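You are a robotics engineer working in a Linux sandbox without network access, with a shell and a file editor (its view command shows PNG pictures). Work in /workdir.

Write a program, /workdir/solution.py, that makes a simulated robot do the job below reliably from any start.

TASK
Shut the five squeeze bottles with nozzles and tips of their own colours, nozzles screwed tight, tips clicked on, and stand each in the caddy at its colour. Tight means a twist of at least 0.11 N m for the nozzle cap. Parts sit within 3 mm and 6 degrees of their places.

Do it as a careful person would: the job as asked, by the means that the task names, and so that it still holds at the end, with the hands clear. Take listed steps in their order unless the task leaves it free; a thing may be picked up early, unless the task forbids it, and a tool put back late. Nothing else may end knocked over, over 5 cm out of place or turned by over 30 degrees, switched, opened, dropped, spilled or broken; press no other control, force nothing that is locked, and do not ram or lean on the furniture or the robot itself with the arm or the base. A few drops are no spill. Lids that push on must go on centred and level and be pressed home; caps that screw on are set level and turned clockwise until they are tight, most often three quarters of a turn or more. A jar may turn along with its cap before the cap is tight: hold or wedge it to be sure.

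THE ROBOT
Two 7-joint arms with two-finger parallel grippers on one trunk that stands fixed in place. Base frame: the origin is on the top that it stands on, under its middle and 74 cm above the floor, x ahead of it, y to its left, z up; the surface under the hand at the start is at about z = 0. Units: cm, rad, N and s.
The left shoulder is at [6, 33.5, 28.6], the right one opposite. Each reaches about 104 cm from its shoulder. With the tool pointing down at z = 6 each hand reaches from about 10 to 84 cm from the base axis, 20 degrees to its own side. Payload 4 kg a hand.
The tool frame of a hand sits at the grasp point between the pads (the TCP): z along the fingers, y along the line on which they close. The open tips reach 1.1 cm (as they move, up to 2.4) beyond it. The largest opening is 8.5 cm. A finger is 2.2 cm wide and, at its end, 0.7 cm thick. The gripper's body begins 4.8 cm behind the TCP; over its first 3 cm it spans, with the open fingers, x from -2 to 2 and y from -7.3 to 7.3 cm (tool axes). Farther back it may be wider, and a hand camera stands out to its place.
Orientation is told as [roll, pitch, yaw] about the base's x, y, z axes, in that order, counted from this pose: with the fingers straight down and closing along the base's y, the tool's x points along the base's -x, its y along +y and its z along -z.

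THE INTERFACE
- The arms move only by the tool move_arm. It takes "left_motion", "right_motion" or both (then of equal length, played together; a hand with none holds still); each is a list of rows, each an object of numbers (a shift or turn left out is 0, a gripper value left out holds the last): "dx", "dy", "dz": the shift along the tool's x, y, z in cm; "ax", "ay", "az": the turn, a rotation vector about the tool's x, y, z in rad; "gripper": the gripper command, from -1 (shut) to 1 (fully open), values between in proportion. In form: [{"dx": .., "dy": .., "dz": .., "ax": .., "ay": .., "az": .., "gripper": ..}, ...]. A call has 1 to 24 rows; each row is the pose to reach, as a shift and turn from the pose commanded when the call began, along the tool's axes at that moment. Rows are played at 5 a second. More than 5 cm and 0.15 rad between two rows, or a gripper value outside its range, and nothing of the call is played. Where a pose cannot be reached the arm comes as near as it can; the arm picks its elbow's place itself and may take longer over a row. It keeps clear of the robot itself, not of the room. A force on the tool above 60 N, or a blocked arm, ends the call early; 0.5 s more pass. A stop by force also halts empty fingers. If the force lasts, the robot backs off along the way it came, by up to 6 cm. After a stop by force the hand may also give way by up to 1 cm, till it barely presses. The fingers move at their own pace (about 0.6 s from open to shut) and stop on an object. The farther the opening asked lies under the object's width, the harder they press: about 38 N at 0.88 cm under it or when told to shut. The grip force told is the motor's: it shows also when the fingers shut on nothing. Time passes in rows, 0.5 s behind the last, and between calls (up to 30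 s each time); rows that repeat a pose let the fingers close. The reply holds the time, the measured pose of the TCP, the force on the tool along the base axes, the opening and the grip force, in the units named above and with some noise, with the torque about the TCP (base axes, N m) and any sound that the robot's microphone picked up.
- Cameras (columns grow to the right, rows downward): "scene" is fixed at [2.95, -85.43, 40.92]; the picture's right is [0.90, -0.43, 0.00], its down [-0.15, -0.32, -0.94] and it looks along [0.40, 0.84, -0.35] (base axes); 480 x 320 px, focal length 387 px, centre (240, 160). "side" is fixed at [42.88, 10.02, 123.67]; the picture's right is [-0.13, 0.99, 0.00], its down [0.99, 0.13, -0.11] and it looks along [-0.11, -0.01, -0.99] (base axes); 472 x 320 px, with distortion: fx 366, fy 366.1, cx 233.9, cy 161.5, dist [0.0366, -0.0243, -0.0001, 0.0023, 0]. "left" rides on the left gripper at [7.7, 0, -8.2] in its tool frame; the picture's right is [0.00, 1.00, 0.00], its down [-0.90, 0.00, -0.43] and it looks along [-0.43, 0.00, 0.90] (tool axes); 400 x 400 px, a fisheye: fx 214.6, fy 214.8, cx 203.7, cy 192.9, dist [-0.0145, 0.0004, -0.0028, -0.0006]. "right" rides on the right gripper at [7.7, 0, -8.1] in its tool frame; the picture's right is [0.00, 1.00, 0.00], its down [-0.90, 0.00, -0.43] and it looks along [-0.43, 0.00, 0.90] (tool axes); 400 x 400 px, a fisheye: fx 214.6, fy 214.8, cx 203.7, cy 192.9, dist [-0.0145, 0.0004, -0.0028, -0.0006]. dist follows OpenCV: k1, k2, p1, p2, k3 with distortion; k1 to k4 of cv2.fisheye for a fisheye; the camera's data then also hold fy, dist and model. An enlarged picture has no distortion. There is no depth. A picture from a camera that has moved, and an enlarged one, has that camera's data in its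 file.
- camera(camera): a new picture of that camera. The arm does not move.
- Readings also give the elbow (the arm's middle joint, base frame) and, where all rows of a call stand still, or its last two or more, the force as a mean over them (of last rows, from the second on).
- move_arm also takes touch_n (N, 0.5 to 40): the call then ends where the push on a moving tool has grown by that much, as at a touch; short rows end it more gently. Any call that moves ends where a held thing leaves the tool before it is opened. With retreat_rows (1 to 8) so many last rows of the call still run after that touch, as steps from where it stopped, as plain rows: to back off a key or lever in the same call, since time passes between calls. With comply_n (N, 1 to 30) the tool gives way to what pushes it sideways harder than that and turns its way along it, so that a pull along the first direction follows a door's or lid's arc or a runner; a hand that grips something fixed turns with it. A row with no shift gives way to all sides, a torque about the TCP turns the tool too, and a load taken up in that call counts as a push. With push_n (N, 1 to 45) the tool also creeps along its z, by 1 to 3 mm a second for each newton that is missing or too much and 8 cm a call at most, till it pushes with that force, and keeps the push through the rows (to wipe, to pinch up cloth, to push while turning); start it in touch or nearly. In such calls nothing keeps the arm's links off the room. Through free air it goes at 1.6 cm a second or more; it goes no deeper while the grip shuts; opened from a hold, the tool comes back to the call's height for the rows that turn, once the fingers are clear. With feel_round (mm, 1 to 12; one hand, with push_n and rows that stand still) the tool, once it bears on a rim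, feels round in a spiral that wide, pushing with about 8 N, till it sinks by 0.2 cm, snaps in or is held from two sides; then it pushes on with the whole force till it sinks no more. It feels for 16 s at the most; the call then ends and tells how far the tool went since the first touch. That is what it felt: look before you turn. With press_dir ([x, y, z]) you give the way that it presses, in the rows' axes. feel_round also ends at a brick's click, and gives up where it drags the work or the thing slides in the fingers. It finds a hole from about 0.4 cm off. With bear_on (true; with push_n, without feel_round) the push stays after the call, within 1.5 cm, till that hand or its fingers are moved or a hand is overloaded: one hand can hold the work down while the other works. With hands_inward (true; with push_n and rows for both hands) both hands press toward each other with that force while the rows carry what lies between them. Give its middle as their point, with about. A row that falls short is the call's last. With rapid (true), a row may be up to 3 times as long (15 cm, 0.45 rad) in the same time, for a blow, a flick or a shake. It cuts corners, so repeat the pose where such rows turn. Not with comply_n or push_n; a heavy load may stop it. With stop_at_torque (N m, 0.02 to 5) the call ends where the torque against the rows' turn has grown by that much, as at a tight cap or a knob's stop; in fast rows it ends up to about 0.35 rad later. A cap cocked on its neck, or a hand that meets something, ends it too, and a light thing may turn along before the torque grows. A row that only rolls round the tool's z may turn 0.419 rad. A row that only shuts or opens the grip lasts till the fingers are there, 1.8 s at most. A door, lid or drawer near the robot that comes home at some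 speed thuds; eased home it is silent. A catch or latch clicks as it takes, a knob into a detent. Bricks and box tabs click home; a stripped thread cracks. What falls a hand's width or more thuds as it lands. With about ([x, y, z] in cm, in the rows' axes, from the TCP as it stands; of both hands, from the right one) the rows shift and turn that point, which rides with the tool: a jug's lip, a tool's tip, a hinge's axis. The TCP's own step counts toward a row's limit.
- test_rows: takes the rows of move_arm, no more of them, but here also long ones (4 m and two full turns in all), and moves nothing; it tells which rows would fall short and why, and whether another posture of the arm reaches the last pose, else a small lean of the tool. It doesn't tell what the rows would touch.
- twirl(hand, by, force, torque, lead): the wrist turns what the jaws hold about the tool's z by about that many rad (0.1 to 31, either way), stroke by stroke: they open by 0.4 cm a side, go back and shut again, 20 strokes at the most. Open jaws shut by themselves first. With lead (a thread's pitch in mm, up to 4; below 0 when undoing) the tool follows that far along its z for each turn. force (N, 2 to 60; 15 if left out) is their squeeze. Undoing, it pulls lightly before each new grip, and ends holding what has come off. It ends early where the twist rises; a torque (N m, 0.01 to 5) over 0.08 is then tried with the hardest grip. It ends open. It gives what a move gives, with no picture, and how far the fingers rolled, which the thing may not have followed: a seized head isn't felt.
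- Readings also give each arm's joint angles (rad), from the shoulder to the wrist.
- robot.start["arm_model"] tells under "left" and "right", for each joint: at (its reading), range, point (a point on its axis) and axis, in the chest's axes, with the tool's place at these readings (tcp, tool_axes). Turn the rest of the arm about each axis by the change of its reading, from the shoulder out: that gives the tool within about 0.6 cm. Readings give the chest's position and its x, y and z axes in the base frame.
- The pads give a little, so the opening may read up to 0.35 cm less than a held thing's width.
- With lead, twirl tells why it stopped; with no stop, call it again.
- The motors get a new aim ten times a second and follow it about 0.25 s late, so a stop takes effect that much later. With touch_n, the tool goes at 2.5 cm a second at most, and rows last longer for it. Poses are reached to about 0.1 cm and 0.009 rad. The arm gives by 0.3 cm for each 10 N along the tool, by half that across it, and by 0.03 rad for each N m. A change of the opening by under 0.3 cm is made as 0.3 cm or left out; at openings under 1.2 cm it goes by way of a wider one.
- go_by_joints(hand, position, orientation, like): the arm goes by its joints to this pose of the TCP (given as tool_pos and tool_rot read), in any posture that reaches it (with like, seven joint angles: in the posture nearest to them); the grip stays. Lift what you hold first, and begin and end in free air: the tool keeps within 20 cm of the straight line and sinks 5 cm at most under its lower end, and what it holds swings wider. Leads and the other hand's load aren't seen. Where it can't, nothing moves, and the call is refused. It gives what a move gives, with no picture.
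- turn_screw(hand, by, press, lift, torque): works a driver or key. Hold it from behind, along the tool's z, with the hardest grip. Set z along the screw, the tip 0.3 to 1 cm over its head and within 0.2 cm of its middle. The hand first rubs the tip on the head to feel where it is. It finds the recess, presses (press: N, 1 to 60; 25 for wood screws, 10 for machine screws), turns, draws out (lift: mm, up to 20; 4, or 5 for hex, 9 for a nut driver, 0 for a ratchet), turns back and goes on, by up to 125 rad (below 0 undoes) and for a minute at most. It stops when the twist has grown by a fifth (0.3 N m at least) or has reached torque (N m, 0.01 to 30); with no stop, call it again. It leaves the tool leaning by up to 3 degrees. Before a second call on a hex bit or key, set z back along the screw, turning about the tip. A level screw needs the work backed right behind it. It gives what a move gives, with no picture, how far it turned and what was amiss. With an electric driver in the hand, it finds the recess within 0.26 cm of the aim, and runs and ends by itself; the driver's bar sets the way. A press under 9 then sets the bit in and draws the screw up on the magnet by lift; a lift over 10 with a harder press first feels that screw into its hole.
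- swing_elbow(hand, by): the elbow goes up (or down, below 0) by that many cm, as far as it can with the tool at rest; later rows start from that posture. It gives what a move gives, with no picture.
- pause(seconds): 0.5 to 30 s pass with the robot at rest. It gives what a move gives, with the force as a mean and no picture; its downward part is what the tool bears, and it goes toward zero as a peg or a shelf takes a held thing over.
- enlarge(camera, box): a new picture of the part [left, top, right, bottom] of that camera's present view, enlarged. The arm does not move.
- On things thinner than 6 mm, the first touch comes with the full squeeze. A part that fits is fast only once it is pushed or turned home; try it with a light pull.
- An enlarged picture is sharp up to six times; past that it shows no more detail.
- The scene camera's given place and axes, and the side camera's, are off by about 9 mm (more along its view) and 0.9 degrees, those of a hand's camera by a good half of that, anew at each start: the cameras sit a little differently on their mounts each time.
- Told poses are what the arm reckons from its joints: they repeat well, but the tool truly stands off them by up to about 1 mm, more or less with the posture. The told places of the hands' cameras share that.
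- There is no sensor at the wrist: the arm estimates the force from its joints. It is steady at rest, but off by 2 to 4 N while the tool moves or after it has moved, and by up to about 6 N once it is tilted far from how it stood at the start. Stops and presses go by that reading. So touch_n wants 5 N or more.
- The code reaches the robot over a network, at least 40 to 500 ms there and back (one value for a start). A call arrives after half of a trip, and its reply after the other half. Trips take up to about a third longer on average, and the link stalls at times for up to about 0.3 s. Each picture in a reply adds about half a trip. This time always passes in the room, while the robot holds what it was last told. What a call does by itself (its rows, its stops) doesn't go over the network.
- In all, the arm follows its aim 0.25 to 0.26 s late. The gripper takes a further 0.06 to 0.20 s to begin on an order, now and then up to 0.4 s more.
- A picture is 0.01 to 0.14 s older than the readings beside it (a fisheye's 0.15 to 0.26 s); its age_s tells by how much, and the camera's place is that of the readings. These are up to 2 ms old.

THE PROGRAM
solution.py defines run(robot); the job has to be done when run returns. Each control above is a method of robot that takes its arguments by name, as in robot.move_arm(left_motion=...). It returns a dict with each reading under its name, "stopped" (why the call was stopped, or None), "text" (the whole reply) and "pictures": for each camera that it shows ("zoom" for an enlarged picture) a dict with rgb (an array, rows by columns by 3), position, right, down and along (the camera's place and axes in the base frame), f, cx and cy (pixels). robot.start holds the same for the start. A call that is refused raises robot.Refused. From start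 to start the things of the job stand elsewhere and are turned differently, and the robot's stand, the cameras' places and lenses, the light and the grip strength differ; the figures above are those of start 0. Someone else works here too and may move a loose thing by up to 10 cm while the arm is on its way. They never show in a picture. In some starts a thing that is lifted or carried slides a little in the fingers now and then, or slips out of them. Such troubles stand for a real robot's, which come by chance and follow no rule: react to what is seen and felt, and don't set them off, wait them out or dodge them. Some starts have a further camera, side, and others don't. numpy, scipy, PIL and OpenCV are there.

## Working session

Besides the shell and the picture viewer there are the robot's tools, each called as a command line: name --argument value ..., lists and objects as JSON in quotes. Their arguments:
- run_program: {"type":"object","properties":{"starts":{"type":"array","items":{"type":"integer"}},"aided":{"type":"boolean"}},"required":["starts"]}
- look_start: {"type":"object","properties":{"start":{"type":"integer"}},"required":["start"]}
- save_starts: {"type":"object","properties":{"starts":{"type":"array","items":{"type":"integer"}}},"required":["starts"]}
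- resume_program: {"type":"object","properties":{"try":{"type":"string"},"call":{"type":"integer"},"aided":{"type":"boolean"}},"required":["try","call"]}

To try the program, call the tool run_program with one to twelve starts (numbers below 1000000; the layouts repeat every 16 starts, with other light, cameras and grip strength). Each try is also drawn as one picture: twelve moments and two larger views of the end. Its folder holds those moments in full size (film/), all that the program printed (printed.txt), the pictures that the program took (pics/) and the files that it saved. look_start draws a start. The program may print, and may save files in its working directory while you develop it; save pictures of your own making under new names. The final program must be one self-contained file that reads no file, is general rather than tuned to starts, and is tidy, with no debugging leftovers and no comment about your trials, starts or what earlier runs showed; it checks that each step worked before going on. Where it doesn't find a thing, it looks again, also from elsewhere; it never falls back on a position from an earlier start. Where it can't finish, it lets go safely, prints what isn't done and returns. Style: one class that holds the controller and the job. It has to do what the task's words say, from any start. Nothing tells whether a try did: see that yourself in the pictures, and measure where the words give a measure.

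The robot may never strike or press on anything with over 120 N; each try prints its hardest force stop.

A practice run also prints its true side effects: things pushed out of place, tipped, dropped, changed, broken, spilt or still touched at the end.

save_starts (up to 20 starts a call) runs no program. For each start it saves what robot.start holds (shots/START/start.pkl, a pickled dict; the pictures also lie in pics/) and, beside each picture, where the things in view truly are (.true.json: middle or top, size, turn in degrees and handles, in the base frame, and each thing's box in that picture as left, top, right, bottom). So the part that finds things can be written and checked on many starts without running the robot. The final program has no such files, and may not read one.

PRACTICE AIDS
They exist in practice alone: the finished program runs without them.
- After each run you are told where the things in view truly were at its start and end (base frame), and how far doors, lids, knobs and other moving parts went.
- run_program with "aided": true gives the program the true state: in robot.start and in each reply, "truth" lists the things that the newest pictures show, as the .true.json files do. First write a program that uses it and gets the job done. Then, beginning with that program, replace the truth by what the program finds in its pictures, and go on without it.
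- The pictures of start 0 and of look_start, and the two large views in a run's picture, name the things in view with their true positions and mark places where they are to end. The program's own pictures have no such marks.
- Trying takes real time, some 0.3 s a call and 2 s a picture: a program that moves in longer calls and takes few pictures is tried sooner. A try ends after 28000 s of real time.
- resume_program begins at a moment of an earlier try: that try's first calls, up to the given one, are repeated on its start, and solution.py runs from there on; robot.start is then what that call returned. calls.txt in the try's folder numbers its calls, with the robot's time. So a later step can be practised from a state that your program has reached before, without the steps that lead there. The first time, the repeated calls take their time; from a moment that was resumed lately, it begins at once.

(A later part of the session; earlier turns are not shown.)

run_program --starts '[0,1,2,3,4,5,7,8,9,10,11,13]' --aided true

```text
start 0: the program ran to its end; ended at 3103 s after 1919 calls; force stops 0; side effects: none; picture: runs/033_start0/film.png
truly, at the start (base frame, cm): bottle caddy middle [37.5, 9.9, 2.1], turned -85.0 degrees; squeeze bottle middle [40.8, 45.3, 6.4], turned 97.0 degrees; squeeze bottle middle [19.3, 63.0, 2.1], turned 59.0 degrees; squeeze bottle middle [40.6, 37.6, 6.4], turned 74.0 degrees; squeeze bottle middle [18.9, 24.1, 5.5], turned 79.0 degrees; squeeze bottle middle [29.8, 40.0, 6.4], turned -105.0 degrees; nozzle cap middle [45.6, -21.9, 2.3], turned 100.0 degrees; tip cap middle [42.0, -6.7, 0.6], turned 109.0 degrees; nozzle cap middle [35.1, -41.2, 1.4], turned -33.0 degrees; tip cap middle [46.5, 0.3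, 0.7], turned -171.0 degrees; nozzle cap middle [39.8, -15.9, 2.3], turned 134.0 degrees; tip cap middle [25.8, -41.2, 0.7], turned -6.0 degrees; nozzle cap middle [43.5, -38.1, 1.4], turned -82.0 degrees; tip cap middle [56.4, -15.7, 0.7], turned -36.0 degrees; nozzle cap middle [27.9, 4.2, 1.4], turned -110.0 degrees; tip cap middle [56.0, -24.0, 0.7], turned 5.0 degrees
truly, at the end (base frame, cm): bottle caddy middle [37.5, 9.9, 2.1], turned -85.0 degrees; squeeze bottle middle [37.5, 21.2, 6.5], turned 32.0 degrees; squeeze bottle middle [38.1, 15.6, 6.5], turned 134.0 degrees; squeeze bottle middle [38.4, 10.0, 6.5], turned 96.0 degrees; squeeze bottle middle [39.1, 4.6, 6.5], turned 102.0 degrees; squeeze bottle middle [39.5, -1.0, 6.5], turned -27.0 degrees; nozzle cap middle [37.5, 21.2, 12.7], turned -30.0 degrees; tip cap middle [37.5, 21.2, 14.4], turned 103.0 degrees; nozzle cap middle [38.1, 15.6, 12.7], turned -71.0 degrees; tip cap middle [38.1, 15.6, 14.4], turned -143.0 degrees; nozzle cap middle [38.4, 10.0, 12.7], turned 52.0 degrees; tip cap middle [38.4, 10.0, 14.4], turned 52.0 degrees; nozzle cap middle [39.1, 4.6, 12.7], turned 176.0 degrees; tip cap middle [39.1, 4.6, 14.4], turned -17.0 degrees; nozzle cap middle [39.5, -1.0, 12.7], turned -15.0 degrees; tip cap middle [39.5, -1.0, 14.4], turned -59.0 degrees
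teal: the right hand falls short
teal: the teal nozzle slipped out of the right hand
purple: the purple bottle slipped out of the left hand
purple: the purple bottle does not look as it should
yellow: the right hand did not get the yellow tip
all five bottles are shut and stand in the caddy
clock 3102 calls 1919 cpu 158

start 1: the program ran to its end; ended at 3421 s after 2137 calls; force stops 0; side effects: none; picture: runs/033_start1/film.png
truly, at the start (base frame, cm): bottle caddy middle [37.1, 7.6, 2.1], turned -95.0 degrees; squeeze bottle middle [40.5, 43.6, 6.4], turned -69.0 degrees; squeeze bottle middle [28.0, 61.5, 2.1], turned 4.0 degrees; squeeze bottle middle [39.3, 35.9, 6.4], turned 101.0 degrees; squeeze bottle middle [26.5, 29.2, 6.4], turned -160.0 degrees; squeeze bottle middle [16.0, 33.3, 5.5], turned -29.0 degrees; nozzle cap middle [33.6, -28.8, 2.3], turned -119.0 degrees; tip cap middle [52.2, -21.9, 0.7], turned -20.0 degrees; nozzle cap middle [51.4, -30.8, 1.4], turned 67.0 degrees; tip cap middle [23.2, -38.7, 0.7], turned -86.0 degrees; nozzle cap middle [41.3, -23.4, 2.3], turned -1.0 degrees; tip cap middle [43.7, -39.2, 0.7], turned -61.0 degrees; nozzle cap middle [20.7, 15.9, 1.4], turned -133.0 degrees; tip cap middle [19.8, -1.0, 0.7], turned 4.0 degrees; nozzle cap middle [29.2, -30.2, 2.3], turned -24.0 degrees; tip cap middle [21.5, -11.8, 0.6], turned -170.0 degrees
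truly, at the end (base frame, cm): bottle caddy middle [37.1, 7.6, 2.1], turned -95.0 degrees; squeeze bottle middle [18.1, -6.8, 5.5], turned 102.0 degrees; squeeze bottle middle [38.6, 13.0, 6.5], turned 178.0 degrees; squeeze bottle middle [38.2, 7.5, 6.5], turned 174.0 degrees; squeeze bottle middle [37.7, 1.8, 6.5], turned 170.0 degrees; squeeze bottle middle [37.1, -3.7, 6.5], turned -24.0 degrees; nozzle cap middle [18.1, -6.8, 11.8], turned 54.0 degrees; tip cap middle [52.2, -21.9, 0.7], turned -20.0 degrees; nozzle cap middle [38.6, 13.0, 12.7], turned -73.0 degrees; tip cap middle [38.6, 13.0, 14.4], turned -91.0 degrees; nozzle cap middle [38.2, 7.5, 12.7], turned -53.0 degrees; tip cap middle [38.2, 7.5, 14.4], turned -42.0 degrees; nozzle cap middle [37.7, 1.8, 12.7], turned -83.0 degrees; tip cap middle [37.7, 1.8, 14.4], turned 116.0 degrees; nozzle cap middle [37.1, -3.7, 12.7], turned -25.0 degrees; tip cap middle [37.1, -3.7, 14.4], turned 99.0 degrees
teal: the teal tip slipped out of the right hand
purple: the purple nozzle is not on the bottle
pink: the pink nozzle is not on the bottle
pink: the pink nozzle was not found
pink: the pink bottle slipped out of the right hand
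pink: the place was not free
not done: pink
clock 3421 calls 2137 cpu 157

start 2: the program ran to its end; ended at 2277 s after 1453 calls; force stops 0; side effects: none; picture: runs/033_start2/film.png
truly, at the start (base frame, cm): bottle caddy middle [35.8, 9.0, 2.1], turned -90.0 degrees; squeeze bottle middle [39.3, 43.5, 6.4], turned -67.0 degrees; squeeze bottle middle [28.4, 60.3, 5.5], turned 160.0 degrees; squeeze bottle middle [37.7, 34.4, 6.4], turned -8.0 degrees; squeeze bottle middle [28.1, 27.5, 6.4], turned 95.0 degrees; squeeze bottle middle [18.1, 32.9, 5.5], turned -102.0 degrees; nozzle cap middle [52.2, -17.1, 1.4], turned -136.0 degrees; tip cap middle [27.8, 11.0, 0.7], turned 30.0 degrees; nozzle cap middle [46.8, -24.9, 2.3], turned -113.0 degrees; tip cap middle [38.7, -44.0, 0.7], turned -97.0 degrees; nozzle cap middle [37.3, -17.2, 2.3], turned 37.0 degrees; tip cap middle [17.7, -12.5, 0.7], turned 48.0 degrees; nozzle cap middle [43.5, 3.1, 1.4], turned 161.0 degrees; tip cap middle [25.3, -18.2, 1.6], turned 40.0 degrees; nozzle cap middle [47.4, -31.7, 2.3], turned 19.0 degrees; tip cap middle [24.1, -33.8, 1.6], turned 79.0 degrees
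truly, at the end (base frame, cm): bottle caddy middle [35.8, 9.0, 2.1], turned -90.0 degrees; squeeze bottle middle [36.8, 20.2, 6.5], turned -50.0 degrees; squeeze bottle middle [36.9, 14.6, 6.5], turned 93.0 degrees; squeeze bottle middle [36.8, 8.9, 6.5], turned 55.0 degrees; squeeze bottle middle [36.9, 3.4, 6.5], turned 81.0 degrees; squeeze bottle middle [36.8, -2.3, 6.5], turned 162.0 degrees; nozzle cap middle [36.8, 20.2, 12.7], turned -81.0 degrees; tip cap middle [36.8, 20.2, 14.4], turned -67.0 degrees; nozzle cap middle [36.9, 14.6, 12.7], turned -13.0 degrees; tip cap middle [36.9, 14.6, 14.4], turned -21.0 degrees; nozzle cap middle [36.8, 8.9, 12.7], turned -43.0 degrees; tip cap middle [36.8, 8.9, 14.4], turned -3.0 degrees; nozzle cap middle [36.9, 3.4, 12.7], turned -58.0 degrees; tip cap middle [36.9, 3.4, 14.4], turned -60.0 degrees; nozzle cap middle [36.8, -2.3, 12.7], turned -83.0 degrees; tip cap middle [36.8, -2.3, 14.4], turned -47.0 degrees
orange: the right hand did not get the orange tip
all five bottles are shut and stand in the caddy
clock 2277 calls 1453 cpu 128

start 3: the program ran to its end; ended at 2266 s after 1478 calls; force stops 0; side effects: none; picture: runs/033_start3/film.png
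truly, at the start (base frame, cm): bottle caddy middle [33.4, 18.7, 2.1], turned -87.0 degrees; squeeze bottle middle [33.1, 53.8, 6.4], turned -76.0 degrees; squeeze bottle middle [27.9, 70.8, 2.1], turned -5.0 degrees; squeeze bottle middle [27.5, 47.2, 6.4], turned 18.0 degrees; squeeze bottle middle [22.4, 38.8, 6.4], turned 52.0 degrees; squeeze bottle middle [21.2, 49.5, 6.4], turned 173.0 degrees; nozzle cap middle [27.4, -19.5, 2.3], turned 173.0 degrees; tip cap middle [56.8, -10.9, 0.7], turned 29.0 degrees; nozzle cap middle [29.2, -32.2, 1.4], turned 56.0 degrees; tip cap middle [44.4, 0.1, 1.0], turned 24.0 degrees; nozzle cap middle [30.7, -8.7, 2.3], turned -13.0 degrees; tip cap middle [23.8, -9.8, 1.6], turned 70.0 degrees; nozzle cap middle [47.3, -17.3, 1.4], turned -14.0 degrees; tip cap middle [27.0, 3.0, 0.6], turned 90.0 degrees; nozzle cap middle [16.1, -7.0, 1.4], turned 68.0 degrees; tip cap middle [25.2, 5.0, 0.7], turned -162.0 degrees
truly, at the end (base frame, cm): bottle caddy middle [33.4, 18.6, 2.1], turned -87.0 degrees; squeeze bottle middle [33.9, 30.0, 6.5], turned -164.0 degrees; squeeze bottle middle [34.2, 24.2, 6.5], turned 83.0 degrees; squeeze bottle middle [34.4, 18.7, 6.5], turned -25.0 degrees; squeeze bottle middle [34.7, 13.1, 6.5], turned 83.0 degrees; squeeze bottle middle [34.8, 7.4, 6.5], turned 140.0 degrees; nozzle cap middle [33.9, 30.0, 12.7], turned -52.0 degrees; tip cap middle [33.9, 30.0, 14.4], turned -26.0 degrees; nozzle cap middle [34.2, 24.2, 12.7], turned -14.0 degrees; tip cap middle [34.2, 24.2, 14.4], turned 92.0 degrees; nozzle cap middle [34.4, 18.7, 12.7], turned -17.0 degrees; tip cap middle [34.4, 18.7, 14.4], turned -57.0 degrees; nozzle cap middle [34.7, 13.1, 12.7], turned -39.0 degrees;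 tip cap middle [34.7, 13.1, 14.4], turned 167.0 degrees; nozzle cap middle [34.8, 7.4, 12.7], turned 17.0 degrees; tip cap middle [34.8, 7.4, 14.4], turned 9.0 degrees
purple: the purple bottle slipped out of the right hand
pink: the pink bottle slipped out of the left hand
all five bottles are shut and stand in the caddy
clock 2266 calls 1478 cpu 136

start 4: the program ran to its end; ended at 2869 s after 1536 calls; force stops 0; side effects: none; picture: runs/033_start4/film.png
truly, at the start (base frame, cm): bottle caddy middle [30.7, 3.8, 2.1], turned 179.0 degrees; squeeze bottle middle [39.3, 35.3, 6.4], turned 29.0 degrees; squeeze bottle middle [26.8, 43.2, 6.4], turned 14.0 degrees; squeeze bottle middle [30.7, 28.5, 6.4], turned 81.0 degrees; squeeze bottle middle [21.4, 13.2, 3.5], turned 124.0 degrees; squeeze bottle middle [18.4, 42.6, 2.1], turned 83.0 degrees; nozzle cap middle [45.1, -30.0, 2.3], turned 162.0 degrees; tip cap middle [42.7, -49.4, 0.7], turned -104.0 degrees; nozzle cap middle [28.5, -17.0, 1.4], turned 0.0 degrees; tip cap middle [12.7, -16.8, 0.7], turned 100.0 degrees; nozzle cap middle [33.7, -32.1, 2.3], turned 64.0 degrees; tip cap middle [35.5, -40.2, 1.6], turned 158.0 degrees; nozzle cap middle [18.9, -6.9, 1.4], turned 26.0 degrees; tip cap middle [13.5, -42.7, 0.7], turned 70.0 degrees; nozzle cap middle [52.0, -31.5, 1.4], turned 90.0 degrees; tip cap middle [50.9, -39.9, 0.6], turned 21.0 degrees
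truly, at the end (base frame, cm): bottle caddy middle [30.7, 3.8, 2.1], turned 179.0 degrees; squeeze bottle middle [41.9, 2.5, 6.5], turned -37.0 degrees; squeeze bottle middle [36.3, 2.6, 6.5], turned 56.0 degrees; squeeze bottle middle [30.6, 2.8, 6.5], turned -122.0 degrees; squeeze bottle middle [25.1, 2.9, 6.5], turned 83.0 degrees; squeeze bottle middle [19.5, 3.1, 6.5], turned -16.0 degrees; nozzle cap middle [41.9, 2.5, 12.7], turned -24.0 degrees; tip cap middle [41.9, 2.5, 14.4], turned 161.0 degrees; nozzle cap middle [36.3, 2.6, 12.7], turned -48.0 degrees; tip cap middle [36.3, 2.6, 14.4], turned -81.0 degrees; nozzle cap middle [30.6, 2.8, 12.7], turned 53.0 degrees; tip cap middle [30.6, 2.8, 14.4], turned 82.0 degrees; nozzle cap middle [25.1, 2.9, 12.7], turned -33.0 degrees; tip cap middle [25.1, 2.9, 14.4], turned -29.0 degrees; nozzle cap middle [19.5, 3.1, 12.7], turned -113.0 degrees; tip cap middle [19.5, 3.1, 14.4], turned 28.0 degrees
pink: the pink bottle slipped out of the right hand
pink: the pink tip slipped out of the right hand
purple: the purple bottle slipped out of the left hand
all five bottles are shut and stand in the caddy
clock 2869 calls 1536 cpu 141

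start 5: the program ran to its end; ended at 2226 s after 1423 calls; force stops 0; side effects: none; picture: runs/033_start5/film.png
truly, at the start (base frame, cm): bottle caddy middle [26.6, -5.1, 2.1], turned 5.0 degrees; squeeze bottle middle [33.2, 30.2, 6.4], turned -76.0 degrees; squeeze bottle middle [18.7, 34.3, 6.4], turned 112.0 degrees; squeeze bottle middle [31.9, 22.7, 6.4], turned -101.0 degrees; squeeze bottle middle [30.6, 7.1, 5.5], turned -56.0 degrees; squeeze bottle middle [22.8, 27.0, 6.4], turned -111.0 degrees; nozzle cap middle [28.6, -15.9, 1.4], turned -153.0 degrees; tip cap middle [14.2, -14.2, 0.7], turned 72.0 degrees; nozzle cap middle [41.6, -39.5, 2.3], turned -22.0 degrees; tip cap middle [41.3, -34.0, 1.6], turned 18.0 degrees; nozzle cap middle [28.1, -40.3, 2.3], turned 104.0 degrees; tip cap middle [18.7, -43.9, 1.6], turned 90.0 degrees; nozzle cap middle [36.2, -30.8, 2.3], turned -36.0 degrees; tip cap middle [19.6, -33.7, 1.6], turned 96.0 degrees; nozzle cap middle [38.8, -52.6, 1.4], turned -160.0 degrees; tip cap middle [26.6, -45.5, 1.6], turned -23.0 degrees
truly, at the end (base frame, cm): bottle caddy middle [26.6, -5.2, 2.1], turned 5.0 degrees; squeeze bottle middle [15.3, -5.1, 6.5], turned -148.0 degrees; squeeze bottle middle [21.0, -4.6, 6.5], turned 132.0 degrees; squeeze bottle middle [26.5, -4.1, 6.5], turned -163.0 degrees; squeeze bottle middle [32.1, -3.7, 6.5], turned 31.0 degrees; squeeze bottle middle [37.7, -3.1, 6.5], turned 12.0 degrees; nozzle cap middle [15.3, -5.1, 12.7], turned -26.0 degrees; tip cap middle [15.3, -5.1, 14.4], turned -11.0 degrees; nozzle cap middle [21.0, -4.6, 12.7], turned -26.0 degrees; tip cap middle [21.0, -4.6, 14.4], turned -66.0 degrees; nozzle cap middle [26.5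, -4.1, 12.7], turned -67.0 degrees; tip cap middle [26.5, -4.1, 14.4], turned -80.0 degrees; nozzle cap middle [32.1, -3.7, 12.7], turned 28.0 degrees; tip cap middle [32.1, -3.7, 14.4], turned -7.0 degrees; nozzle cap middle [37.7, -3.1, 12.7], turned 14.0 degrees; tip cap middle [37.7, -3.1, 14.4], turned 59.0 degrees
all five bottles are shut and stand in the caddy
clock 2226 calls 1423 cpu 132

start 7: the program ran to its end; ended at 2002 s after 1310 calls; force stops 0; side effects: none; picture: runs/033_start7/film.png
truly, at the start (base frame, cm): bottle caddy middle [38.3, -1.8, 2.1], turned 109.0 degrees; squeeze bottle middle [38.7, 36.0, 6.4], turned -72.0 degrees; squeeze bottle middle [14.0, 39.7, 2.1], turned 86.0 degrees; squeeze bottle middle [38.4, 27.4, 6.4], turned -87.0 degrees; squeeze bottle middle [14.3, 2.7, 5.5], turned -23.0 degrees; squeeze bottle middle [28.6, 32.0, 6.4], turned -107.0 degrees; nozzle cap middle [26.2, -48.6, 1.4], turned 102.0 degrees; tip cap middle [41.6, -28.6, 1.5], turned 153.0 degrees; nozzle cap middle [49.7, -41.4, 1.4], turned -73.0 degrees; tip cap middle [37.9, -44.3, 1.5], turned 128.0 degrees; nozzle cap middle [34.3, -32.0, 2.3], turned 108.0 degrees; tip cap middle [50.6, -26.1, 0.6], turned 25.0 degrees; nozzle cap middle [33.6, -40.2, 2.3], turned 159.0 degrees; tip cap middle [17.2, -38.4, 0.7], turned -72.0 degrees; nozzle cap middle [20.8, -43.4, 1.4], turned -120.0 degrees; tip cap middle [30.6, -30.8, 1.5], turned 15.0 degrees
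truly, at the end (base frame, cm): bottle caddy middle [38.3, -1.8, 2.1], turned 109.0 degrees; squeeze bottle middle [40.9, -12.8, 6.5], turned -133.0 degrees; squeeze bottle middle [39.1, -7.4, 6.5], turned 129.0 degrees; squeeze bottle middle [37.3, -2.2, 6.5], turned -96.0 degrees; squeeze bottle middle [35.6, 3.2, 6.5], turned -142.0 degrees; squeeze bottle middle [33.7, 8.4, 6.5], turned -115.0 degrees; nozzle cap middle [40.9, -12.8, 12.7], turned -27.0 degrees; tip cap middle [40.9, -12.8, 14.4], turned 0.0 degrees; nozzle cap middle [39.1, -7.4, 12.7], turned -35.0 degrees; tip cap middle [39.1, -7.4, 14.4], turned -11.0 degrees; nozzle cap middle [37.3, -2.2, 12.7], turned -102.0 degrees; tip cap middle [37.3, -2.2, 14.4], turned 23.0 degrees; nozzle cap middle [35.6, 3.2, 12.7], turned -164.0 degrees; tip cap middle [35.6, 3.2, 14.4], turned -132.0 degrees; nozzle cap middle [33.7, 8.4, 12.7], turned -113.0 degrees; tip cap middle [33.7, 8.4, 14.4], turned 96.0 degrees
all five bottles are shut and stand in the caddy
clock 2002 calls 1310 cpu 122

start 8: the program ran to its end; ended at 2034 s after 1392 calls; force stops 0; side effects: none; picture: runs/033_start8/film.png
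truly, at the start (base frame, cm): bottle caddy middle [37.7, -11.1, 2.1], turned 89.0 degrees; squeeze bottle middle [39.8, 24.3, 6.4], turned -70.0 degrees; squeeze bottle middle [14.4, 28.5, 5.5], turned 172.0 degrees; squeeze bottle middle [40.2, 17.1, 6.4], turned 31.0 degrees; squeeze bottle middle [33.8, 13.9, 6.4], turned 84.0 degrees; squeeze bottle middle [27.0, 18.8, 6.4], turned 172.0 degrees; nozzle cap middle [52.4, -38.6, 1.4], turned 82.0 degrees; tip cap middle [16.3, -49.9, 0.7], turned 54.0 degrees; nozzle cap middle [21.4, -37.4, 1.4], turned 51.0 degrees; tip cap middle [37.8, -65.7, 0.7], turned -146.0 degrees; nozzle cap middle [34.9, -45.9, 2.3], turned 61.0 degrees; tip cap middle [30.0, -25.2, 0.7], turned -147.0 degrees; nozzle cap middle [42.3, -42.8, 2.3], turned -176.0 degrees; tip cap middle [47.6, -23.4, 0.7], turned -27.0 degrees; nozzle cap middle [28.7, -63.4, 1.1], turned 98.0 degrees; tip cap middle [26.4, -49.9, 1.6], turned -22.0 degrees
truly, at the end (base frame, cm): bottle caddy middle [37.6, -11.1, 2.1], turned 89.0 degrees; squeeze bottle middle [36.3, -22.3, 6.5], turned -153.0 degrees; squeeze bottle middle [36.4, -16.7, 6.5], turned 77.0 degrees; squeeze bottle middle [36.7, -11.0, 6.5], turned 40.0 degrees; squeeze bottle middle [36.7, -5.5, 6.5], turned 70.0 degrees; squeeze bottle middle [36.9, 0.1, 6.5], turned 16.0 degrees; nozzle cap middle [36.3, -22.3, 12.7], turned -53.0 degrees; tip cap middle [36.3, -22.3, 14.4], turned -61.0 degrees; nozzle cap middle [36.4, -16.7, 12.7], turned -173.0 degrees; tip cap middle [36.4, -16.7, 14.4], turned -151.0 degrees; nozzle cap middle [36.7, -11.0, 12.7], turned -67.0 degrees; tip cap middle [36.7, -11.0, 14.4], turned -66.0 degrees; nozzle cap middle [36.7, -5.5, 12.7],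 turned -57.0 degrees; tip cap middle [36.7, -5.5, 14.4], turned -67.0 degrees; nozzle cap middle [36.9, 0.1, 12.7], turned 129.0 degrees; tip cap middle [36.9, 0.1, 14.4], turned -124.0 degrees
all five bottles are shut and stand in the caddy
clock 2034 calls 1392 cpu 127

start 9: the program ran to its end; ended at 3053 s after 2202 calls; force stops 0; side effects: sq orange is still touched; picture: runs/033_start9/film.png
truly, at the start (base frame, cm): bottle caddy middle [30.8, 14.0, 2.1], turned -90.0 degrees; squeeze bottle middle [33.1, 49.4, 6.4], turned -144.0 degrees; squeeze bottle middle [3.3, 42.5, 5.5], turned 46.0 degrees; squeeze bottle middle [32.1, 42.9, 6.4], turned 178.0 degrees; squeeze bottle middle [21.5, 24.2, 5.5], turned 12.0 degrees; squeeze bottle middle [24.8, 45.0, 6.4], turned -105.0 degrees; nozzle cap middle [42.3, 1.4, 1.4], turned -7.0 degrees; tip cap middle [38.0, -1.7, 0.6], turned 45.0 degrees; nozzle cap middle [40.8, -24.6, 2.3], turned -123.0 degrees; tip cap middle [37.8, -11.3, 1.6], turned 174.0 degrees; nozzle cap middle [27.4, -17.7, 2.3], turned 72.0 degrees; nozzle cap middle [35.9, -26.4, 2.3], turned 29.0 degrees; tip cap middle [38.8, -36.2, 0.7], turned -34.0 degrees; nozzle cap middle [16.0, 1.2, 1.4], turned -48.0 degrees; tip cap middle [38.6, 7.8, 0.7], turned 167.0 degrees; paint caddy leaflet middle [55.6, 16.5, 13.3], turned -90.0 degrees
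truly, at the end (base frame, cm): bottle caddy middle [30.8, 14.0, 2.1], turned -90.0 degrees; squeeze bottle middle [31.7, 25.2, 6.5], turned 154.0 degrees; squeeze bottle middle [31.8, 19.5, 6.5], turned 53.0 degrees; squeeze bottle middle [44.2, 31.5, 32.6], turned -143.0 degrees; squeeze bottle middle [31.9, 8.4, 6.5], turned -6.0 degrees; squeeze bottle middle [31.8, 2.7, 6.5], turned 151.0 degrees; nozzle cap middle [31.7, 25.2, 12.7], turned -69.0 degrees; tip cap middle [31.7, 25.2, 14.4], turned 131.0 degrees; nozzle cap middle [31.8, 19.5, 12.7], turned 141.0 degrees; tip cap middle [31.8, 19.5, 14.4], turned 158.0 degrees; nozzle cap middle [44.2, 31.5, 38.8], turned -105.0 degrees; tip cap middle [63.7, -8.5, 0.6], turned 151.0 degrees; nozzle cap middle [31.9, 8.4, 12.7], turned -76.0 degrees; tip cap middle [31.9, 8.4, 14.4], turned -66.0 degrees; nozzle cap middle [31.8, 2.7, 12.7], turned -59.0 degrees; tip cap middle [31.8, 2.7, 14.4], turned -57.0 degrees
truly, parts that move: second window handle turns from 0 (shut) to 90 (open) degrees: 0 at the start, 0 to 0 on the way, 0 at the end
teal: the right hand did not get the teal nozzle
teal: the right arm finds no way
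orange: the right hand did not get the orange tip
orange: the right hand falls short
orange: no sure grasp on the orange tip was found
EXC RuntimeError('too many setbacks')
clock 3052 calls 2202 cpu 169

start 10: the program ran to its end; ended at 2136 s after 1377 calls; force stops 0; side effects: none; picture: runs/033_start10/film.png
truly, at the start (base frame, cm): bottle caddy middle [37.6, 14.5, 2.1], turned 82.0 degrees; squeeze bottle middle [36.6, 47.4, 6.4], turned 19.0 degrees; squeeze bottle middle [29.8, 66.5, 2.1], turned -3.0 degrees; squeeze bottle middle [36.2, 40.1, 6.4], turned 1.0 degrees; squeeze bottle middle [25.0, 32.8, 6.4], turned -142.0 degrees; squeeze bottle middle [23.0, 43.6, 6.4], turned -160.0 degrees; nozzle cap middle [27.5, -34.1, 1.4], turned -86.0 degrees; tip cap middle [55.8, -10.1, 0.7], turned 162.0 degrees; nozzle cap middle [28.4, -16.4, 2.3], turned 171.0 degrees; tip cap middle [34.9, -4.4, 1.6], turned 104.0 degrees; nozzle cap middle [35.2, -20.7, 2.3], turned 154.0 degrees; tip cap middle [42.5, -6.7, 1.6], turned 111.0 degrees; nozzle cap middle [36.7, -28.9, 2.3], turned -135.0 degrees; tip cap middle [17.6, -10.4, 0.7], turned -61.0 degrees; nozzle cap middle [47.9, -16.4, 2.3], turned 48.0 degrees; tip cap middle [17.8, 7.3, 0.7], turned 67.0 degrees
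truly, at the end (base frame, cm): bottle caddy middle [37.6, 14.6, 2.1], turned 82.0 degrees; squeeze bottle middle [35.0, 3.7, 6.5], turned 127.0 degrees; squeeze bottle middle [35.9, 9.2, 6.5], turned 53.0 degrees; squeeze bottle middle [36.6, 14.7, 6.5], turned -112.0 degrees; squeeze bottle middle [37.5, 20.3, 6.5], turned 117.0 degrees; squeeze bottle middle [38.2, 25.8, 6.5], turned -33.0 degrees; nozzle cap middle [35.0, 3.7, 12.7], turned -71.0 degrees; tip cap middle [35.0, 3.7, 14.4], turned -56.0 degrees; nozzle cap middle [35.9, 9.2, 12.7], turned -54.0 degrees; tip cap middle [35.9, 9.2, 14.4], turned -125.0 degrees; nozzle cap middle [36.6, 14.7, 12.7], turned -67.0 degrees; tip cap middle [36.6, 14.7, 14.4], turned -100.0 degrees; nozzle cap middle [37.5, 20.3, 12.7], turned -160.0 degrees; tip cap middle [37.5, 20.3, 14.4], turned -152.0 degrees; nozzle cap middle [38.2, 25.8, 12.7], turned 21.0 degrees; tip cap middle [38.2, 25.8, 14.4], turned 45.0 degrees
all five bottles are shut and stand in the caddy
clock 2136 calls 1377 cpu 129

start 11: the program ran to its end; ended at 2074 s after 1343 calls; force stops 0; side effects: none; picture: runs/033_start11/film.png
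truly, at the start (base frame, cm): bottle caddy middle [32.8, 11.4, 2.1], turned -31.0 degrees; squeeze bottle middle [33.8, 43.0, 6.4], turned -52.0 degrees; squeeze bottle middle [28.5, 61.6, 2.1], turned 1.0 degrees; squeeze bottle middle [39.8, 35.7, 6.4], turned -85.0 degrees; squeeze bottle middle [17.3, 33.0, 2.1], turned -88.0 degrees; squeeze bottle middle [15.2, 41.1, 2.1], turned 92.0 degrees; nozzle cap middle [32.4, -40.8, 1.4], turned -102.0 degrees; tip cap middle [35.1, -2.1, 0.7], turned 174.0 degrees; nozzle cap middle [42.6, -13.0, 2.3], turned -5.0 degrees; tip cap middle [16.9, -10.6, 0.7], turned -42.0 degrees; nozzle cap middle [33.8, -17.3, 2.3], turned 0.0 degrees; tip cap middle [13.6, -1.4, 0.7], turned -77.0 degrees; nozzle cap middle [47.4, -24.6, 2.3], turned 91.0 degrees; tip cap middle [56.8, -37.4, 0.7], turned -39.0 degrees; nozzle cap middle [21.2, -4.5, 1.4], turned -154.0 degrees; tip cap middle [46.5, -4.2, 0.7], turned -128.0 degrees
truly, at the end (base frame, cm): bottle caddy middle [32.7, 11.1, 2.1], turned -30.0 degrees; squeeze bottle middle [23.5, 17.6, 6.5], turned -27.0 degrees; squeeze bottle middle [28.3, 14.8, 6.5], turned -164.0 degrees; squeeze bottle middle [33.2, 12.0, 6.5], turned 26.0 degrees; squeeze bottle middle [38.0, 9.2, 6.5], turned 75.0 degrees; squeeze bottle middle [42.9, 6.3, 6.5], turned -126.0 degrees; nozzle cap middle [23.5, 17.6, 12.7], turned -95.0 degrees; tip cap middle [23.5, 17.6, 14.4], turned -98.0 degrees; nozzle cap middle [28.3, 14.8, 12.7], turned -76.0 degrees; tip cap middle [28.3, 14.8, 14.4], turned -86.0 degrees; nozzle cap middle [33.2, 12.0, 12.7], turned 4.0 degrees; tip cap middle [33.2, 12.0, 14.4], turned 16.0 degrees; nozzle cap middle [38.0, 9.2, 12.7], turned 12.0 degrees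; tip cap middle [38.0, 9.2, 14.4], turned 19.0 degrees; nozzle cap middle [42.9, 6.3, 12.7], turned 27.0 degrees; tip cap middle [42.9, 6.3, 14.4], turned 23.0 degrees
all five bottles are shut and stand in the caddy
clock 2074 calls 1343 cpu 128

start 13: the program ran to its end; ended at 2210 s after 1478 calls; force stops 0; side effects: none; picture: runs/033_start13/film.png
truly, at the start (base frame, cm): bottle caddy middle [35.8, 9.0, 2.1], turned -90.0 degrees; squeeze bottle middle [36.3, 41.7, 6.4], turned 80.0 degrees; squeeze bottle middle [15.2, 56.2, 2.1], turned 87.0 degrees; squeeze bottle middle [36.4, 34.9, 6.4], turned -160.0 degrees; squeeze bottle middle [16.4, 29.7, 5.5], turned 21.0 degrees; squeeze bottle middle [24.1, 38.4, 6.4], turned 100.0 degrees; nozzle cap middle [43.4, -3.0, 1.4], turned -8.0 degrees; tip cap middle [24.7, 1.2, 0.7], turned -25.0 degrees; nozzle cap middle [50.4, -15.1, 1.4], turned 75.0 degrees; tip cap middle [24.3, -19.1, 1.6], turned 108.0 degrees; nozzle cap middle [30.2, -23.2, 2.3], turned -107.0 degrees; tip cap middle [25.1, -3.9, 0.7], turned -17.0 degrees; nozzle cap middle [33.6, -39.2, 1.4], turned -163.0 degrees; tip cap middle [48.8, -5.9, 0.7], turned -12.0 degrees; nozzle cap middle [42.4, -37.7, 1.4], turned -141.0 degrees; tip cap middle [23.6, 21.5, 0.7], turned -169.0 degrees
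truly, at the end (base frame, cm): bottle caddy middle [35.9, 9.0, 2.1], turned -90.0 degrees; squeeze bottle middle [36.9, 20.3, 6.5], turned -4.0 degrees; squeeze bottle middle [37.0, 14.7, 6.5], turned 16.0 degrees; squeeze bottle middle [37.0, 9.1, 6.5], turned -125.0 degrees; squeeze bottle middle [36.9, 3.5, 6.5], turned -2.0 degrees; squeeze bottle middle [36.8, -2.1, 6.5], turned 56.0 degrees; nozzle cap middle [36.9, 20.3, 12.7], turned -57.0 degrees; tip cap middle [36.9, 20.3, 14.4], turned -62.0 degrees; nozzle cap middle [37.0, 14.7, 12.7], turned -60.0 degrees; tip cap middle [37.0, 14.7, 14.4], turned -28.0 degrees; nozzle cap middle [37.0, 9.1, 12.7], turned -52.0 degrees; tip cap middle [37.0, 9.1, 14.4], turned -61.0 degrees; nozzle cap middle [36.9, 3.5, 12.7], turned -97.0 degrees; tip cap middle [36.9, 3.5, 14.4], turned -97.0 degrees; nozzle cap middle [36.8, -2.1, 12.7], turned -114.0 degrees; tip cap middle [36.8, -2.1, 14.4], turned -112.0 degrees
pink: the pink bottle slipped out of the right hand
yellow: the yellow bottle slipped out of the left hand
all five bottles are shut and stand in the caddy
clock 2210 calls 1478 cpu 141
```

```bash
cd /workdir; rm -rf src_033; cp -r src src_033; for s in 0 1 2 3 4 9 13; do echo "== $s"; grep -nE "SETBACK|!!" runs/033_start$s/log.txt | cut -c1-150 | head -30; done; grep -c refused runs/033_start*/log.txt
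```

```text
== 0
39:!! SETBACK the right hand falls short
45:!! SETBACK the right hand falls short
51:!! SETBACK the right hand falls short
57:!! SETBACK the right hand falls short
63:!! SETBACK the right hand falls short
69:!! SETBACK the right hand falls short
75:!! SETBACK the right hand falls short
107:#227 !! the teal nozzle slipped out of the right hand
108:!! SETBACK the teal nozzle slipped out of the right hand
284:#558 !! the purple bottle slipped out of the left hand
285:!! SETBACK the purple bottle slipped out of the left hand
345:!! SETBACK the purple bottle does not look as it should
707:!! SETBACK the right hand did not get the yellow tip
== 1
112:#247 !! the teal tip slipped out of the right hand
113:!! SETBACK the teal tip slipped out of the right hand
246:!! SETBACK the purple nozzle is not on the bottle
528:!! SETBACK the pink nozzle is not on the bottle
546:!! SETBACK the pink nozzle was not found
721:#1478 !! the pink bottle slipped out of the right hand
722:!! SETBACK the pink bottle slipped out of the right hand
758:!! SETBACK the pink nozzle was not found
774:!! SETBACK the place was not free
870:!! SETBACK the pink nozzle was not found
== 2
237:!! SETBACK the right hand did not get the orange tip
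== 3
467:#875 !! the purple bottle slipped out of the right hand
468:!! SETBACK the purple bottle slipped out of the right hand
507:#947 !! the pink bottle slipped out of the left hand
508:!! SETBACK the pink bottle slipped out of the left hand
== 4
169:#348 !! the pink bottle slipped out of the right hand
170:!! SETBACK the pink bottle slipped out of the right hand
271:#569 !! the pink tip slipped out of the right hand
272:!! SETBACK the pink tip slipped out of the right hand
673:#1276 !! the purple bottle slipped out of the left hand
674:!! SETBACK the purple bottle slipped out of the left hand
== 9
62:!! SETBACK the right hand did not get the teal nozzle
104:!! SETBACK the right arm finds no way
266:!! SETBACK the right hand did not get the orange tip
353:!! SETBACK the right hand falls short
392:!! SETBACK the right hand falls short
460:!! SETBACK the right hand falls short
472:!! SETBACK the right hand falls short
573:!! SETBACK no sure grasp on the orange tip was found
673:!! SETBACK no sure grasp on the orange tip was found
741:!! SETBACK the right hand falls short
1351:!! SETBACK no sure grasp on the orange tip was found
1402:!! SETBACK the right hand falls short
1407:!! SETBACK the right hand falls short
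1455:    if STATE.setbacks > MAX_SETBACKS: raise RuntimeError('too many setbacks')
== 13
554:#1043 !! the pink bottle slipped out of the right hand
555:!! SETBACK the pink bottle slipped out of the right hand
657:#1220 !! the yellow bottle slipped out of the left hand
658:!! SETBACK the yellow bottle slipped out of the left hand
runs/033_start0/log.txt:2
runs/033_start1/log.txt:1
runs/033_start10/log.txt:2
runs/033_start11/log.txt:7
runs/033_start13/log.txt:1
runs/033_start2/log.txt:1
runs/033_start3/log.txt:2
runs/033_start4/log.txt:3
runs/033_start5/log.txt:2
runs/033_start7/log.txt:1
runs/033_start8/log.txt:3
runs/033_start9/log.txt:406
```

```bash
cd /workdir; sed -n '18,125p' runs/033_start0/log.txt | sed -E 's/ +/ /g; s/\[ /[/g' | cut -c1-250 | grep -v found | head -75; head -5 runs/033_start0/calls.txt
```

```text
122s #102 finish teal
122s #102 hold_up_standing teal
122s #102 choose_grasp -> {hand=right pose=<[18.9 23.98 8.81] x[-0.97 0.26 0. ] z[0. 0. -1.]> width=4.10 cost=0.54 opening=5.70}
148s #103 travel right, [<[18.9 23.98 20.81] x[-0.97 0.26 0. ] z[0. 0. -1.]>, <[18.9 23.98
148s #103 make_way -> True
162s #110 examine -> b:teal [18.89 24.15 0. ] [0. 0. 1.] err [-0.01 0.05 0. ] tilt 0
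!! SETBACK the right hand falls short
166s #114 recover the right hand falls short
166s #114 hold_up_standing teal
166s #114 choose_grasp -> {hand=right pose=<[18.9 23.98 8.81] x[-0.97 0.26 0. ] z[0. 0. -1.]> width=4.10 cost=0.00 opening=5.70}
167s #115 travel right, [<[18.9 23.98 20.81] x[-0.97 0.26 0. ] z[0. 0. -1.]>, <[18.9 23.98
170s #118 examine -> b:teal [18.9 24.14 0. ] [0. 0. 1.] err [0. 0.04 0. ] tilt 0
!! SETBACK the right hand falls short
174s #122 recover the right hand falls short
174s #122 hold_up_standing teal
174s #122 choose_grasp -> {hand=right pose=<[18.9 23.98 8.81] x[-0.97 0.26 0. ] z[0. 0. -1.]> width=4.10 cost=0.00 opening=5.70}
175s #123 travel right, [<[18.9 23.98 20.81] x[-0.97 0.26 0. ] z[0. 0. -1.]>, <[18.9 23.98
177s #126 examine -> b:teal [18.92 24.13 0. ] [0. 0. 1.] err [0.02 0.03 0. ] tilt 0
!! SETBACK the right hand falls short
182s #130 recover the right hand falls short
182s #130 hold_up_standing teal
182s #130 choose_grasp -> {hand=right pose=<[18.9 23.98 8.81] x[-0.97 0.26 0. ] z[0. 0. -1.]> width=4.10 cost=0.00 opening=5.70}
183s #131 travel right, [<[18.9 23.98 20.81] x[-0.97 0.26 0. ] z[0. 0. -1.]>, <[18.9 23.98
185s #134 examine -> b:teal [18.91 24.13 0. ] [0. 0. 1.] err [0.01 0.03 0. ] tilt 0
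!! SETBACK the right hand falls short
190s #138 recover the right hand falls short
190s #138 hold_up_standing teal
190s #138 choose_grasp -> {hand=right pose=<[18.9 23.98 8.81] x[-0.97 0.26 0. ] z[0. 0. -1.]> width=4.10 cost=0.00 opening=5.70}
191s #139 travel right, [<[18.9 23.98 20.81] x[-0.97 0.26 0. ] z[0. 0. -1.]>, <[18.9 23.98
193s #142 examine -> b:teal [18.91 24.15 0. ] [0. 0. 1.] err [0.01 0.05 0. ] tilt 0
!! SETBACK the right hand falls short
198s #146 recover the right hand falls short
198s #146 hold_up_standing teal
198s #146 choose_grasp -> {hand=right pose=<[18.9 23.98 8.81] x[-0.97 0.26 0. ] z[0. 0. -1.]> width=4.10 cost=0.00 opening=5.70}
199s #147 travel right, [<[18.9 23.98 20.81] x[-0.97 0.26 0. ] z[0. 0. -1.]>, <[18.9 23.98
201s #150 examine -> b:teal [18.9 24.13 0. ] [0. 0. 1.] err [-0. 0.03 0. ] tilt 0
!! SETBACK the right hand falls short
205s #154 recover the right hand falls short
205s #154 hold_up_standing teal
205s #154 choose_grasp -> {hand=right pose=<[18.9 23.98 8.81] x[-0.97 0.26 0. ] z[0. 0. -1.]> width=4.10 cost=0.01 opening=5.70}
207s #155 travel right, [<[18.9 23.98 20.81] x[-0.97 0.26 0. ] z[0. 0. -1.]>, <[18.9 23.98
213s #158 examine -> b:teal [18.89 24.12 0. ] [0. 0. 1.] err [-0.01 0.02 0. ] tilt 0
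!! SETBACK the right hand falls short
217s #162 recover the right hand falls short
217s #162 hold_up_standing teal
217s #162 choose_grasp -> {hand=right pose=<[18.88 23.97 8.81] x[-0.26 0.97 0. ] z[0. 0. -1.]> width=4.10 cost=0.45 opening=5.70}
218s #163 travel right, [<[18.88 23.97 20.81] x[-0.26 0.97 0. ] z[0. 0. -1.]>, <[18.88 23.97
218s #163 make_way -> True
234s #171 examine -> b:teal [18.84 24.1 0. ] [0. 0. 1.] err [-0.06 -0. 0. ] tilt 0
237s #174 examine -> b:teal [18.85 24.09 0. ] [0. 0. 1.] err [-0.05 -0.01 0. ] tilt 0
237s #174 choose_grasp -> {hand=right pose=<[18.85 24.06 8.81] x[-0.26 0.97 0. ] z[0. 0. -1.]> width=4.10 cost=0.07 opening=5.70}
239s #176 feel -> 0.04
243s #177 close_on -> True
 fit v24 share 0.72 b moved [-0.05 -0.09 0.03] 0.8deg
247s #181 travel right, [<[30.96 -9.98 28.84] x[-0.87 0.5 -0.01] z[0.01 -0. -1. ]>, <[30.96
254s #184 travel left, [<[34.17 -3.2 24.8 ] x[-0. -0. 1.] z[-0.42 -0.91 -0. ]>, <[31.21 -9.55 
 fit v26 share 0.86 b moved [-0.03 -0.01 0.1 ] 0.6deg
266s #192 fit_to_both -> [b:teal [31. -10.02 20.11] [-0.01 0. 1. ] err [0.04 0. 0.11] tilt 1]
 fit v28 share 0.88 b moved [-0.04 0.01 0.07] 0.2deg
272s #198 fit_to_both -> [b:teal [30.96 -10.02 20.18] [-0.01 0.01 1. ] err [0.01 0.02 0.18] tilt 1]
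274s #200 close_on -> True
 fit v30 share 0.75 b moved [0. 0.01 0.08] 1.3deg
282s #207 fit_to_both -> [b:teal [31.08 -10.02 20.05] [-0.02 0.01 1. ] err [-0.04 0.02 0.25] tilt 0]
282s #207 mount [nozzle, 10.25], teal
282s #207 choose_grasp -> {hand=right pose=<[43.42 -36.99 2.55] x[-0.13 0.99 0. ] z[0. -0. -1.]> width=2.80 cost=0.49 opening=4.40}
284s #208 travel right, [<[43.42 -36.99 14.55] x[-0.13 0.99 0. ] z[0. -0. -1.]>, <[43.42 -
284s #208 make_way -> True
293s #214 examine -> n:teal [43.24 -36.14 1.4 ] [0.13 -0.99 0. ] err [0.01 -0.02 0. ] tilt 90
296s #217 examine -> n:teal [43.22 -36.14 1.4 ] [0.14 -0.99 0. ] err [-0.01 -0.03 0. ] tilt 90
296s #217 choose_grasp -> {hand=right pose=<[43.35 -37.06 2.55] x[-0.14 0.99 0. ] z[0. -0. -1.]> width=2.80 cost=0.43 opening=4.40}
300s #219 feel -> 0.05
303s #220 close_on -> True
 fit v33 share 0.64 n moved [-0.09 0.02 -0.04] 0.8deg
308s #224 travel right, [<[31.29 -10.71 42.33] x[0.04 -0.02 -1. ] z[-0.68 0.73 -0.04]>, <[3
#227 !! the teal nozzle slipped out of the right hand
1 1.1 s move_arm
2 3.3 s go_by_joints
3 4.3 s move_arm
4 5.5 s pause
5 5.8 s enlarge
```

```bash
cd /workdir; sed -n '215,256p;495,548p' runs/033_start1/log.txt | sed -E 's/ +/ /g; s/\[ /[/g' | cut -c1-250 | grep -vE "travel|make_way"
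```

```text
729s #452 screw_on 
 fit v81 share 0.75 b moved [0. 0.01 -0.09] 1.3deg
738s #460 fit_to_both -> [b:purple [31.04 -9.96 19.85] [0.01 0. 1. ] [10.25] err [-0.08 -0.04 0.15] tilt 0]
 fit v81 share 0.79 b moved [0.01 0. 0.07] 0.2deg n moved [0.02 -0.01 -0.04] 0.4deg
738s #460 fit_to_both -> [b:purple [31.03 -9.95 19.91] [0.02 0. 1. ] err [-0.07 -0.04 0.21] tilt 0, n:purple [31.21 -9.92 30.05] [0.01 -0. 1. ] err [0.03 -0.03 0.05] tilt 0]
740s #461 feel -> 0.03
744s #462 close_on -> True
#464 turn -0.11 -0.2 -0.07 0.07 1.421 [31.26, -9.85, 31.99] 
 fit v83 share 0.62 b moved [0. 0.01 -0.23] 0.1deg
777s #474 fit_to_both -> [b:purple [31.03 -9.91 19.69] [0.02 0. 1. ] [10.25] err [-0.09 0.02 -0.11] tilt 0]
 fit v83 share 0.79 b moved [0.02 0.01 0.2 ] 0.4deg n moved [0.02 -0. -0.1 ] 0.5deg
777s #474 fit_to_both -> [b:purple [31.01 -9.9 19.89] [0.02 0. 1. ] err [-0.07 0.02 0.09] tilt 0, n:purple [31.21 -9.86 29.84] [0.01 -0. 1. ] err [0.03 0.04 0.04] tilt 0]
781s #477 feel -> 0.03
785s #478 close_on -> True
#480 turn -0.39 0.04 -0.03 -0.04 1.471 [31.19, -9.82, 32.03] 
 fit v85 share 0.61 b moved [-0.01 0. -0.36] 0.6deg
815s #490 fit_to_both -> [b:purple [31.06 -9.94 19.54] [0.01 0.01 1. ] [10.25] err [-0.07 0.01 -0.26] tilt 0]
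 fit v85 share 0.79 b moved [0.01 0.01 0.31] 0.2deg n moved [0.02 0.01 -0.2 ] 0.3deg
815s #490 fit_to_both -> [b:purple [31.05 -9.93 19.84] [0.02 0.01 1. ] err [-0.05 0.01 0.04] tilt 0, n:purple [31.22 -9.84 29.59] [0.01 0. 1. ] err [0.04 0.07 -0.01] tilt 0]
818s #491 feel -> 0.05
821s #492 close_on -> True
#494 turn -0.05 -0.03 -0.32 -0.15 3.026 [31.2, -9.8, 32.0] stopped in row 18 
828s #494 ** move_arm None stopped in row 18 (right hand): the torque grew by the amount asked; the commanded pose is now the measured one [31.2, -9.8, 32.0] [0.5, -0.8, 0.2] [-0.16, -0.13, -0.32]
#495 turn -0.03 -0.8 0.34 0.57 2.803 [31.12, -9.72, 31.98] 
 fit v87 share 0.68 b moved [-0.01 -0. 0.1 ] 0.5deg
836s #501 fit_to_both -> [b:purple [31.06 -9.84 19.9 ] [0.01 0. 1. ] [9.65] err [-0.06 -0.03 0.2 ] tilt 0]
 fit v87 share 0.67 b moved [-0. -0. 0.07] 0.3deg n moved [-0.02 0. -0.03] 0.1deg
836s #501 fit_to_both -> [b:purple [31.04 -9.83 19.97] [0.02 -0. 1. ] err [-0.06 -0.04 0.27] tilt 0, n:purple [31.18 -9.83 29.51] [0.01 0. 1. ] err [0. -0.02 0.11] tilt 0]
!! SETBACK the purple nozzle is not on the bottle
836s #501 recover the purple nozzle is not on the bottle
840s #503 mount [tip, 12.55], purple
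840s #503 choose_grasp -> None
840s #503 rearrange [right], [tip, purple], 
840s #503 choose_grasp -> {hand=right pose=<[21.93 -11.64 2.83] x[0.85 0.15 -0.5 ] z[-0.49 -0.08 -0.87]> width=1.90 cost=3.13 opening=3.50}
852s #510 examine -> t:purple [21.04 -10.93 0.65] [0.18 -0.98 0. ] err [-0.28 -0.06 0.05] tilt 90
855s #513 examine -> t:purple [21.08 -10.92 0.65] [0.18 -0.98 0. ] err [-0.25 -0.06 0.05] tilt 90
855s #513 choose_grasp -> {hand=right pose=<[21.74 -11.76 2.83] x[0.85 0.16 -0.5 ] z[-0.49 -0.09 -0.87]> width=1.90 cost=3.09 opening=3.50}
1596s #950 choose_grasp -> {hand=right pose=<[34.48 -27.87 3.45] x[-0.49 -0.87 0. ] z[0. 0. -1.]> width=2.80 cost=1.38 opening=4.40}
1599s #951 feel -> 0.07
1602s #952 close_on -> True
 fit v169 share 0.74 n moved [-0.07 -0. -0.05] 0.4deg
 fit v171 share 0.77 b moved [-0. -0.02 0.09] 0.1deg n moved [0.02 0. 0.06] 0.3deg
1625s #967 fit_to_both -> [b:pink [31.07 -9.97 20.1 ] [0. 0.01 1. ] err [0.07 -0.04 0.2 ] tilt 0, n:pink [31.01 -9.96 32.63] [-0.01 0. 1. ] err [-0. -0.06 0.13] tilt 1]
 fit v173 share 0.79 b moved [0. -0.02 0.01] 0.1deg n moved [0.04 -0.03 0.02] 0.3deg
1633s #975 fit_to_both -> [b:pink [31.06 -9.99 20.11] [0. 0.01 1. ] err [0.08 -0.05 0.21] tilt 0, n:pink [31.08 -9.9 31.63] [-0. -0. 1.] err [-0.02 -0.1 0.13] tilt 1]
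1633s #975 feel -> 0.07
1641s #978 screw_on 
 fit v175 share 0.75 b moved [-0. 0.01 -0.1 ] 1.1deg
1652s #986 fit_to_both -> [b:pink [31.04 -10.07 20. ] [0.01 0.03 1. ] [10.25] err [0.07 -0.03 0.1 ] tilt 1]
 fit v175 share 0.77 b moved [0. 0. 0.05] 0.1deg n moved [0.02 0. -0.04] 0.5deg
1652s #986 fit_to_both -> [b:pink [31.04 -10.08 20.05] [0.01 0.03 1. ] err [0.08 -0.03 0.15] tilt 1, n:pink [31.14 -9.8 30.2 ] [0. 0.02 1. ] err [0.04 0.04 0. ] tilt 1]
1654s #987 feel -> 0.04
1658s #988 close_on -> True
#990 turn -0.32 -0.24 -0.14 0.05 1.576 [31.01, -9.78, 32.13] 
 fit v177 share 0.58 b moved [-0. 0. -0.19] 0.8deg
1688s #1000 fit_to_both -> [b:pink [31.11 -10.09 19.86] [-0.01 0.03 1. ] [10.25] err [0.07 -0.02 -0.04] tilt 1]
 fit v177 share 0.71 b moved [0.01 0.01 0.17] 0.3deg n moved [0.03 -0.02 -0.08] 0.3deg
1688s #1000 fit_to_both -> [b:pink [31.09 -10.09 20.02] [-0. 0.03 1. ] err [0.08 -0.01 0.12] tilt 1, n:pink [31.06 -9.79 30.02] [-0.01 0.02 1. ] err [-0.05 0.06 0.12] tilt 1]
1690s #1001 feel -> 0.06
1694s #1002 close_on -> True
#1004 turn -0.48 -0.2 -0.1 0.05 1.621 [31.04, -9.71, 32.12] 
 fit v179 share 0.57 b moved [-0.01 -0.01 -0.08] 0.8deg
1727s #1014 fit_to_both -> [b:pink [31.16 -10.09 19.94] [-0.02 0.03 1. ] [10.25] err [0.07 -0.02 0.04] tilt 1]
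 fit v179 share 0.70 b moved [0. 0.01 0.16] 0.5deg n moved [0.07 -0.01 -0.28] 0.1deg
1727s #1014 fit_to_both -> [b:pink [31.12 -10.09 20.11] [-0.01 0.03 1. ] err [0.08 -0.01 0.2 ] tilt 1, n:pink [31.06 -9.78 29.91] [-0.01 0.03 1. ] err [-0.07 0.08 0.21] tilt 1]
!! SETBACK the pink nozzle is not on the bottle
1727s #1014 recover the pink nozzle is not on the bottle
1727s #1014 mount [nozzle, 10.25], pink
1727s #1014 search [nozzle, pink]
 lost ('nozzle', 'pink')
1755s #1038 survey 
 lost ('nozzle', 'pink')
!! SETBACK the pink nozzle was not found
1856s #1094 recover the pink nozzle was not found
1856s #1094 set_aside 
```

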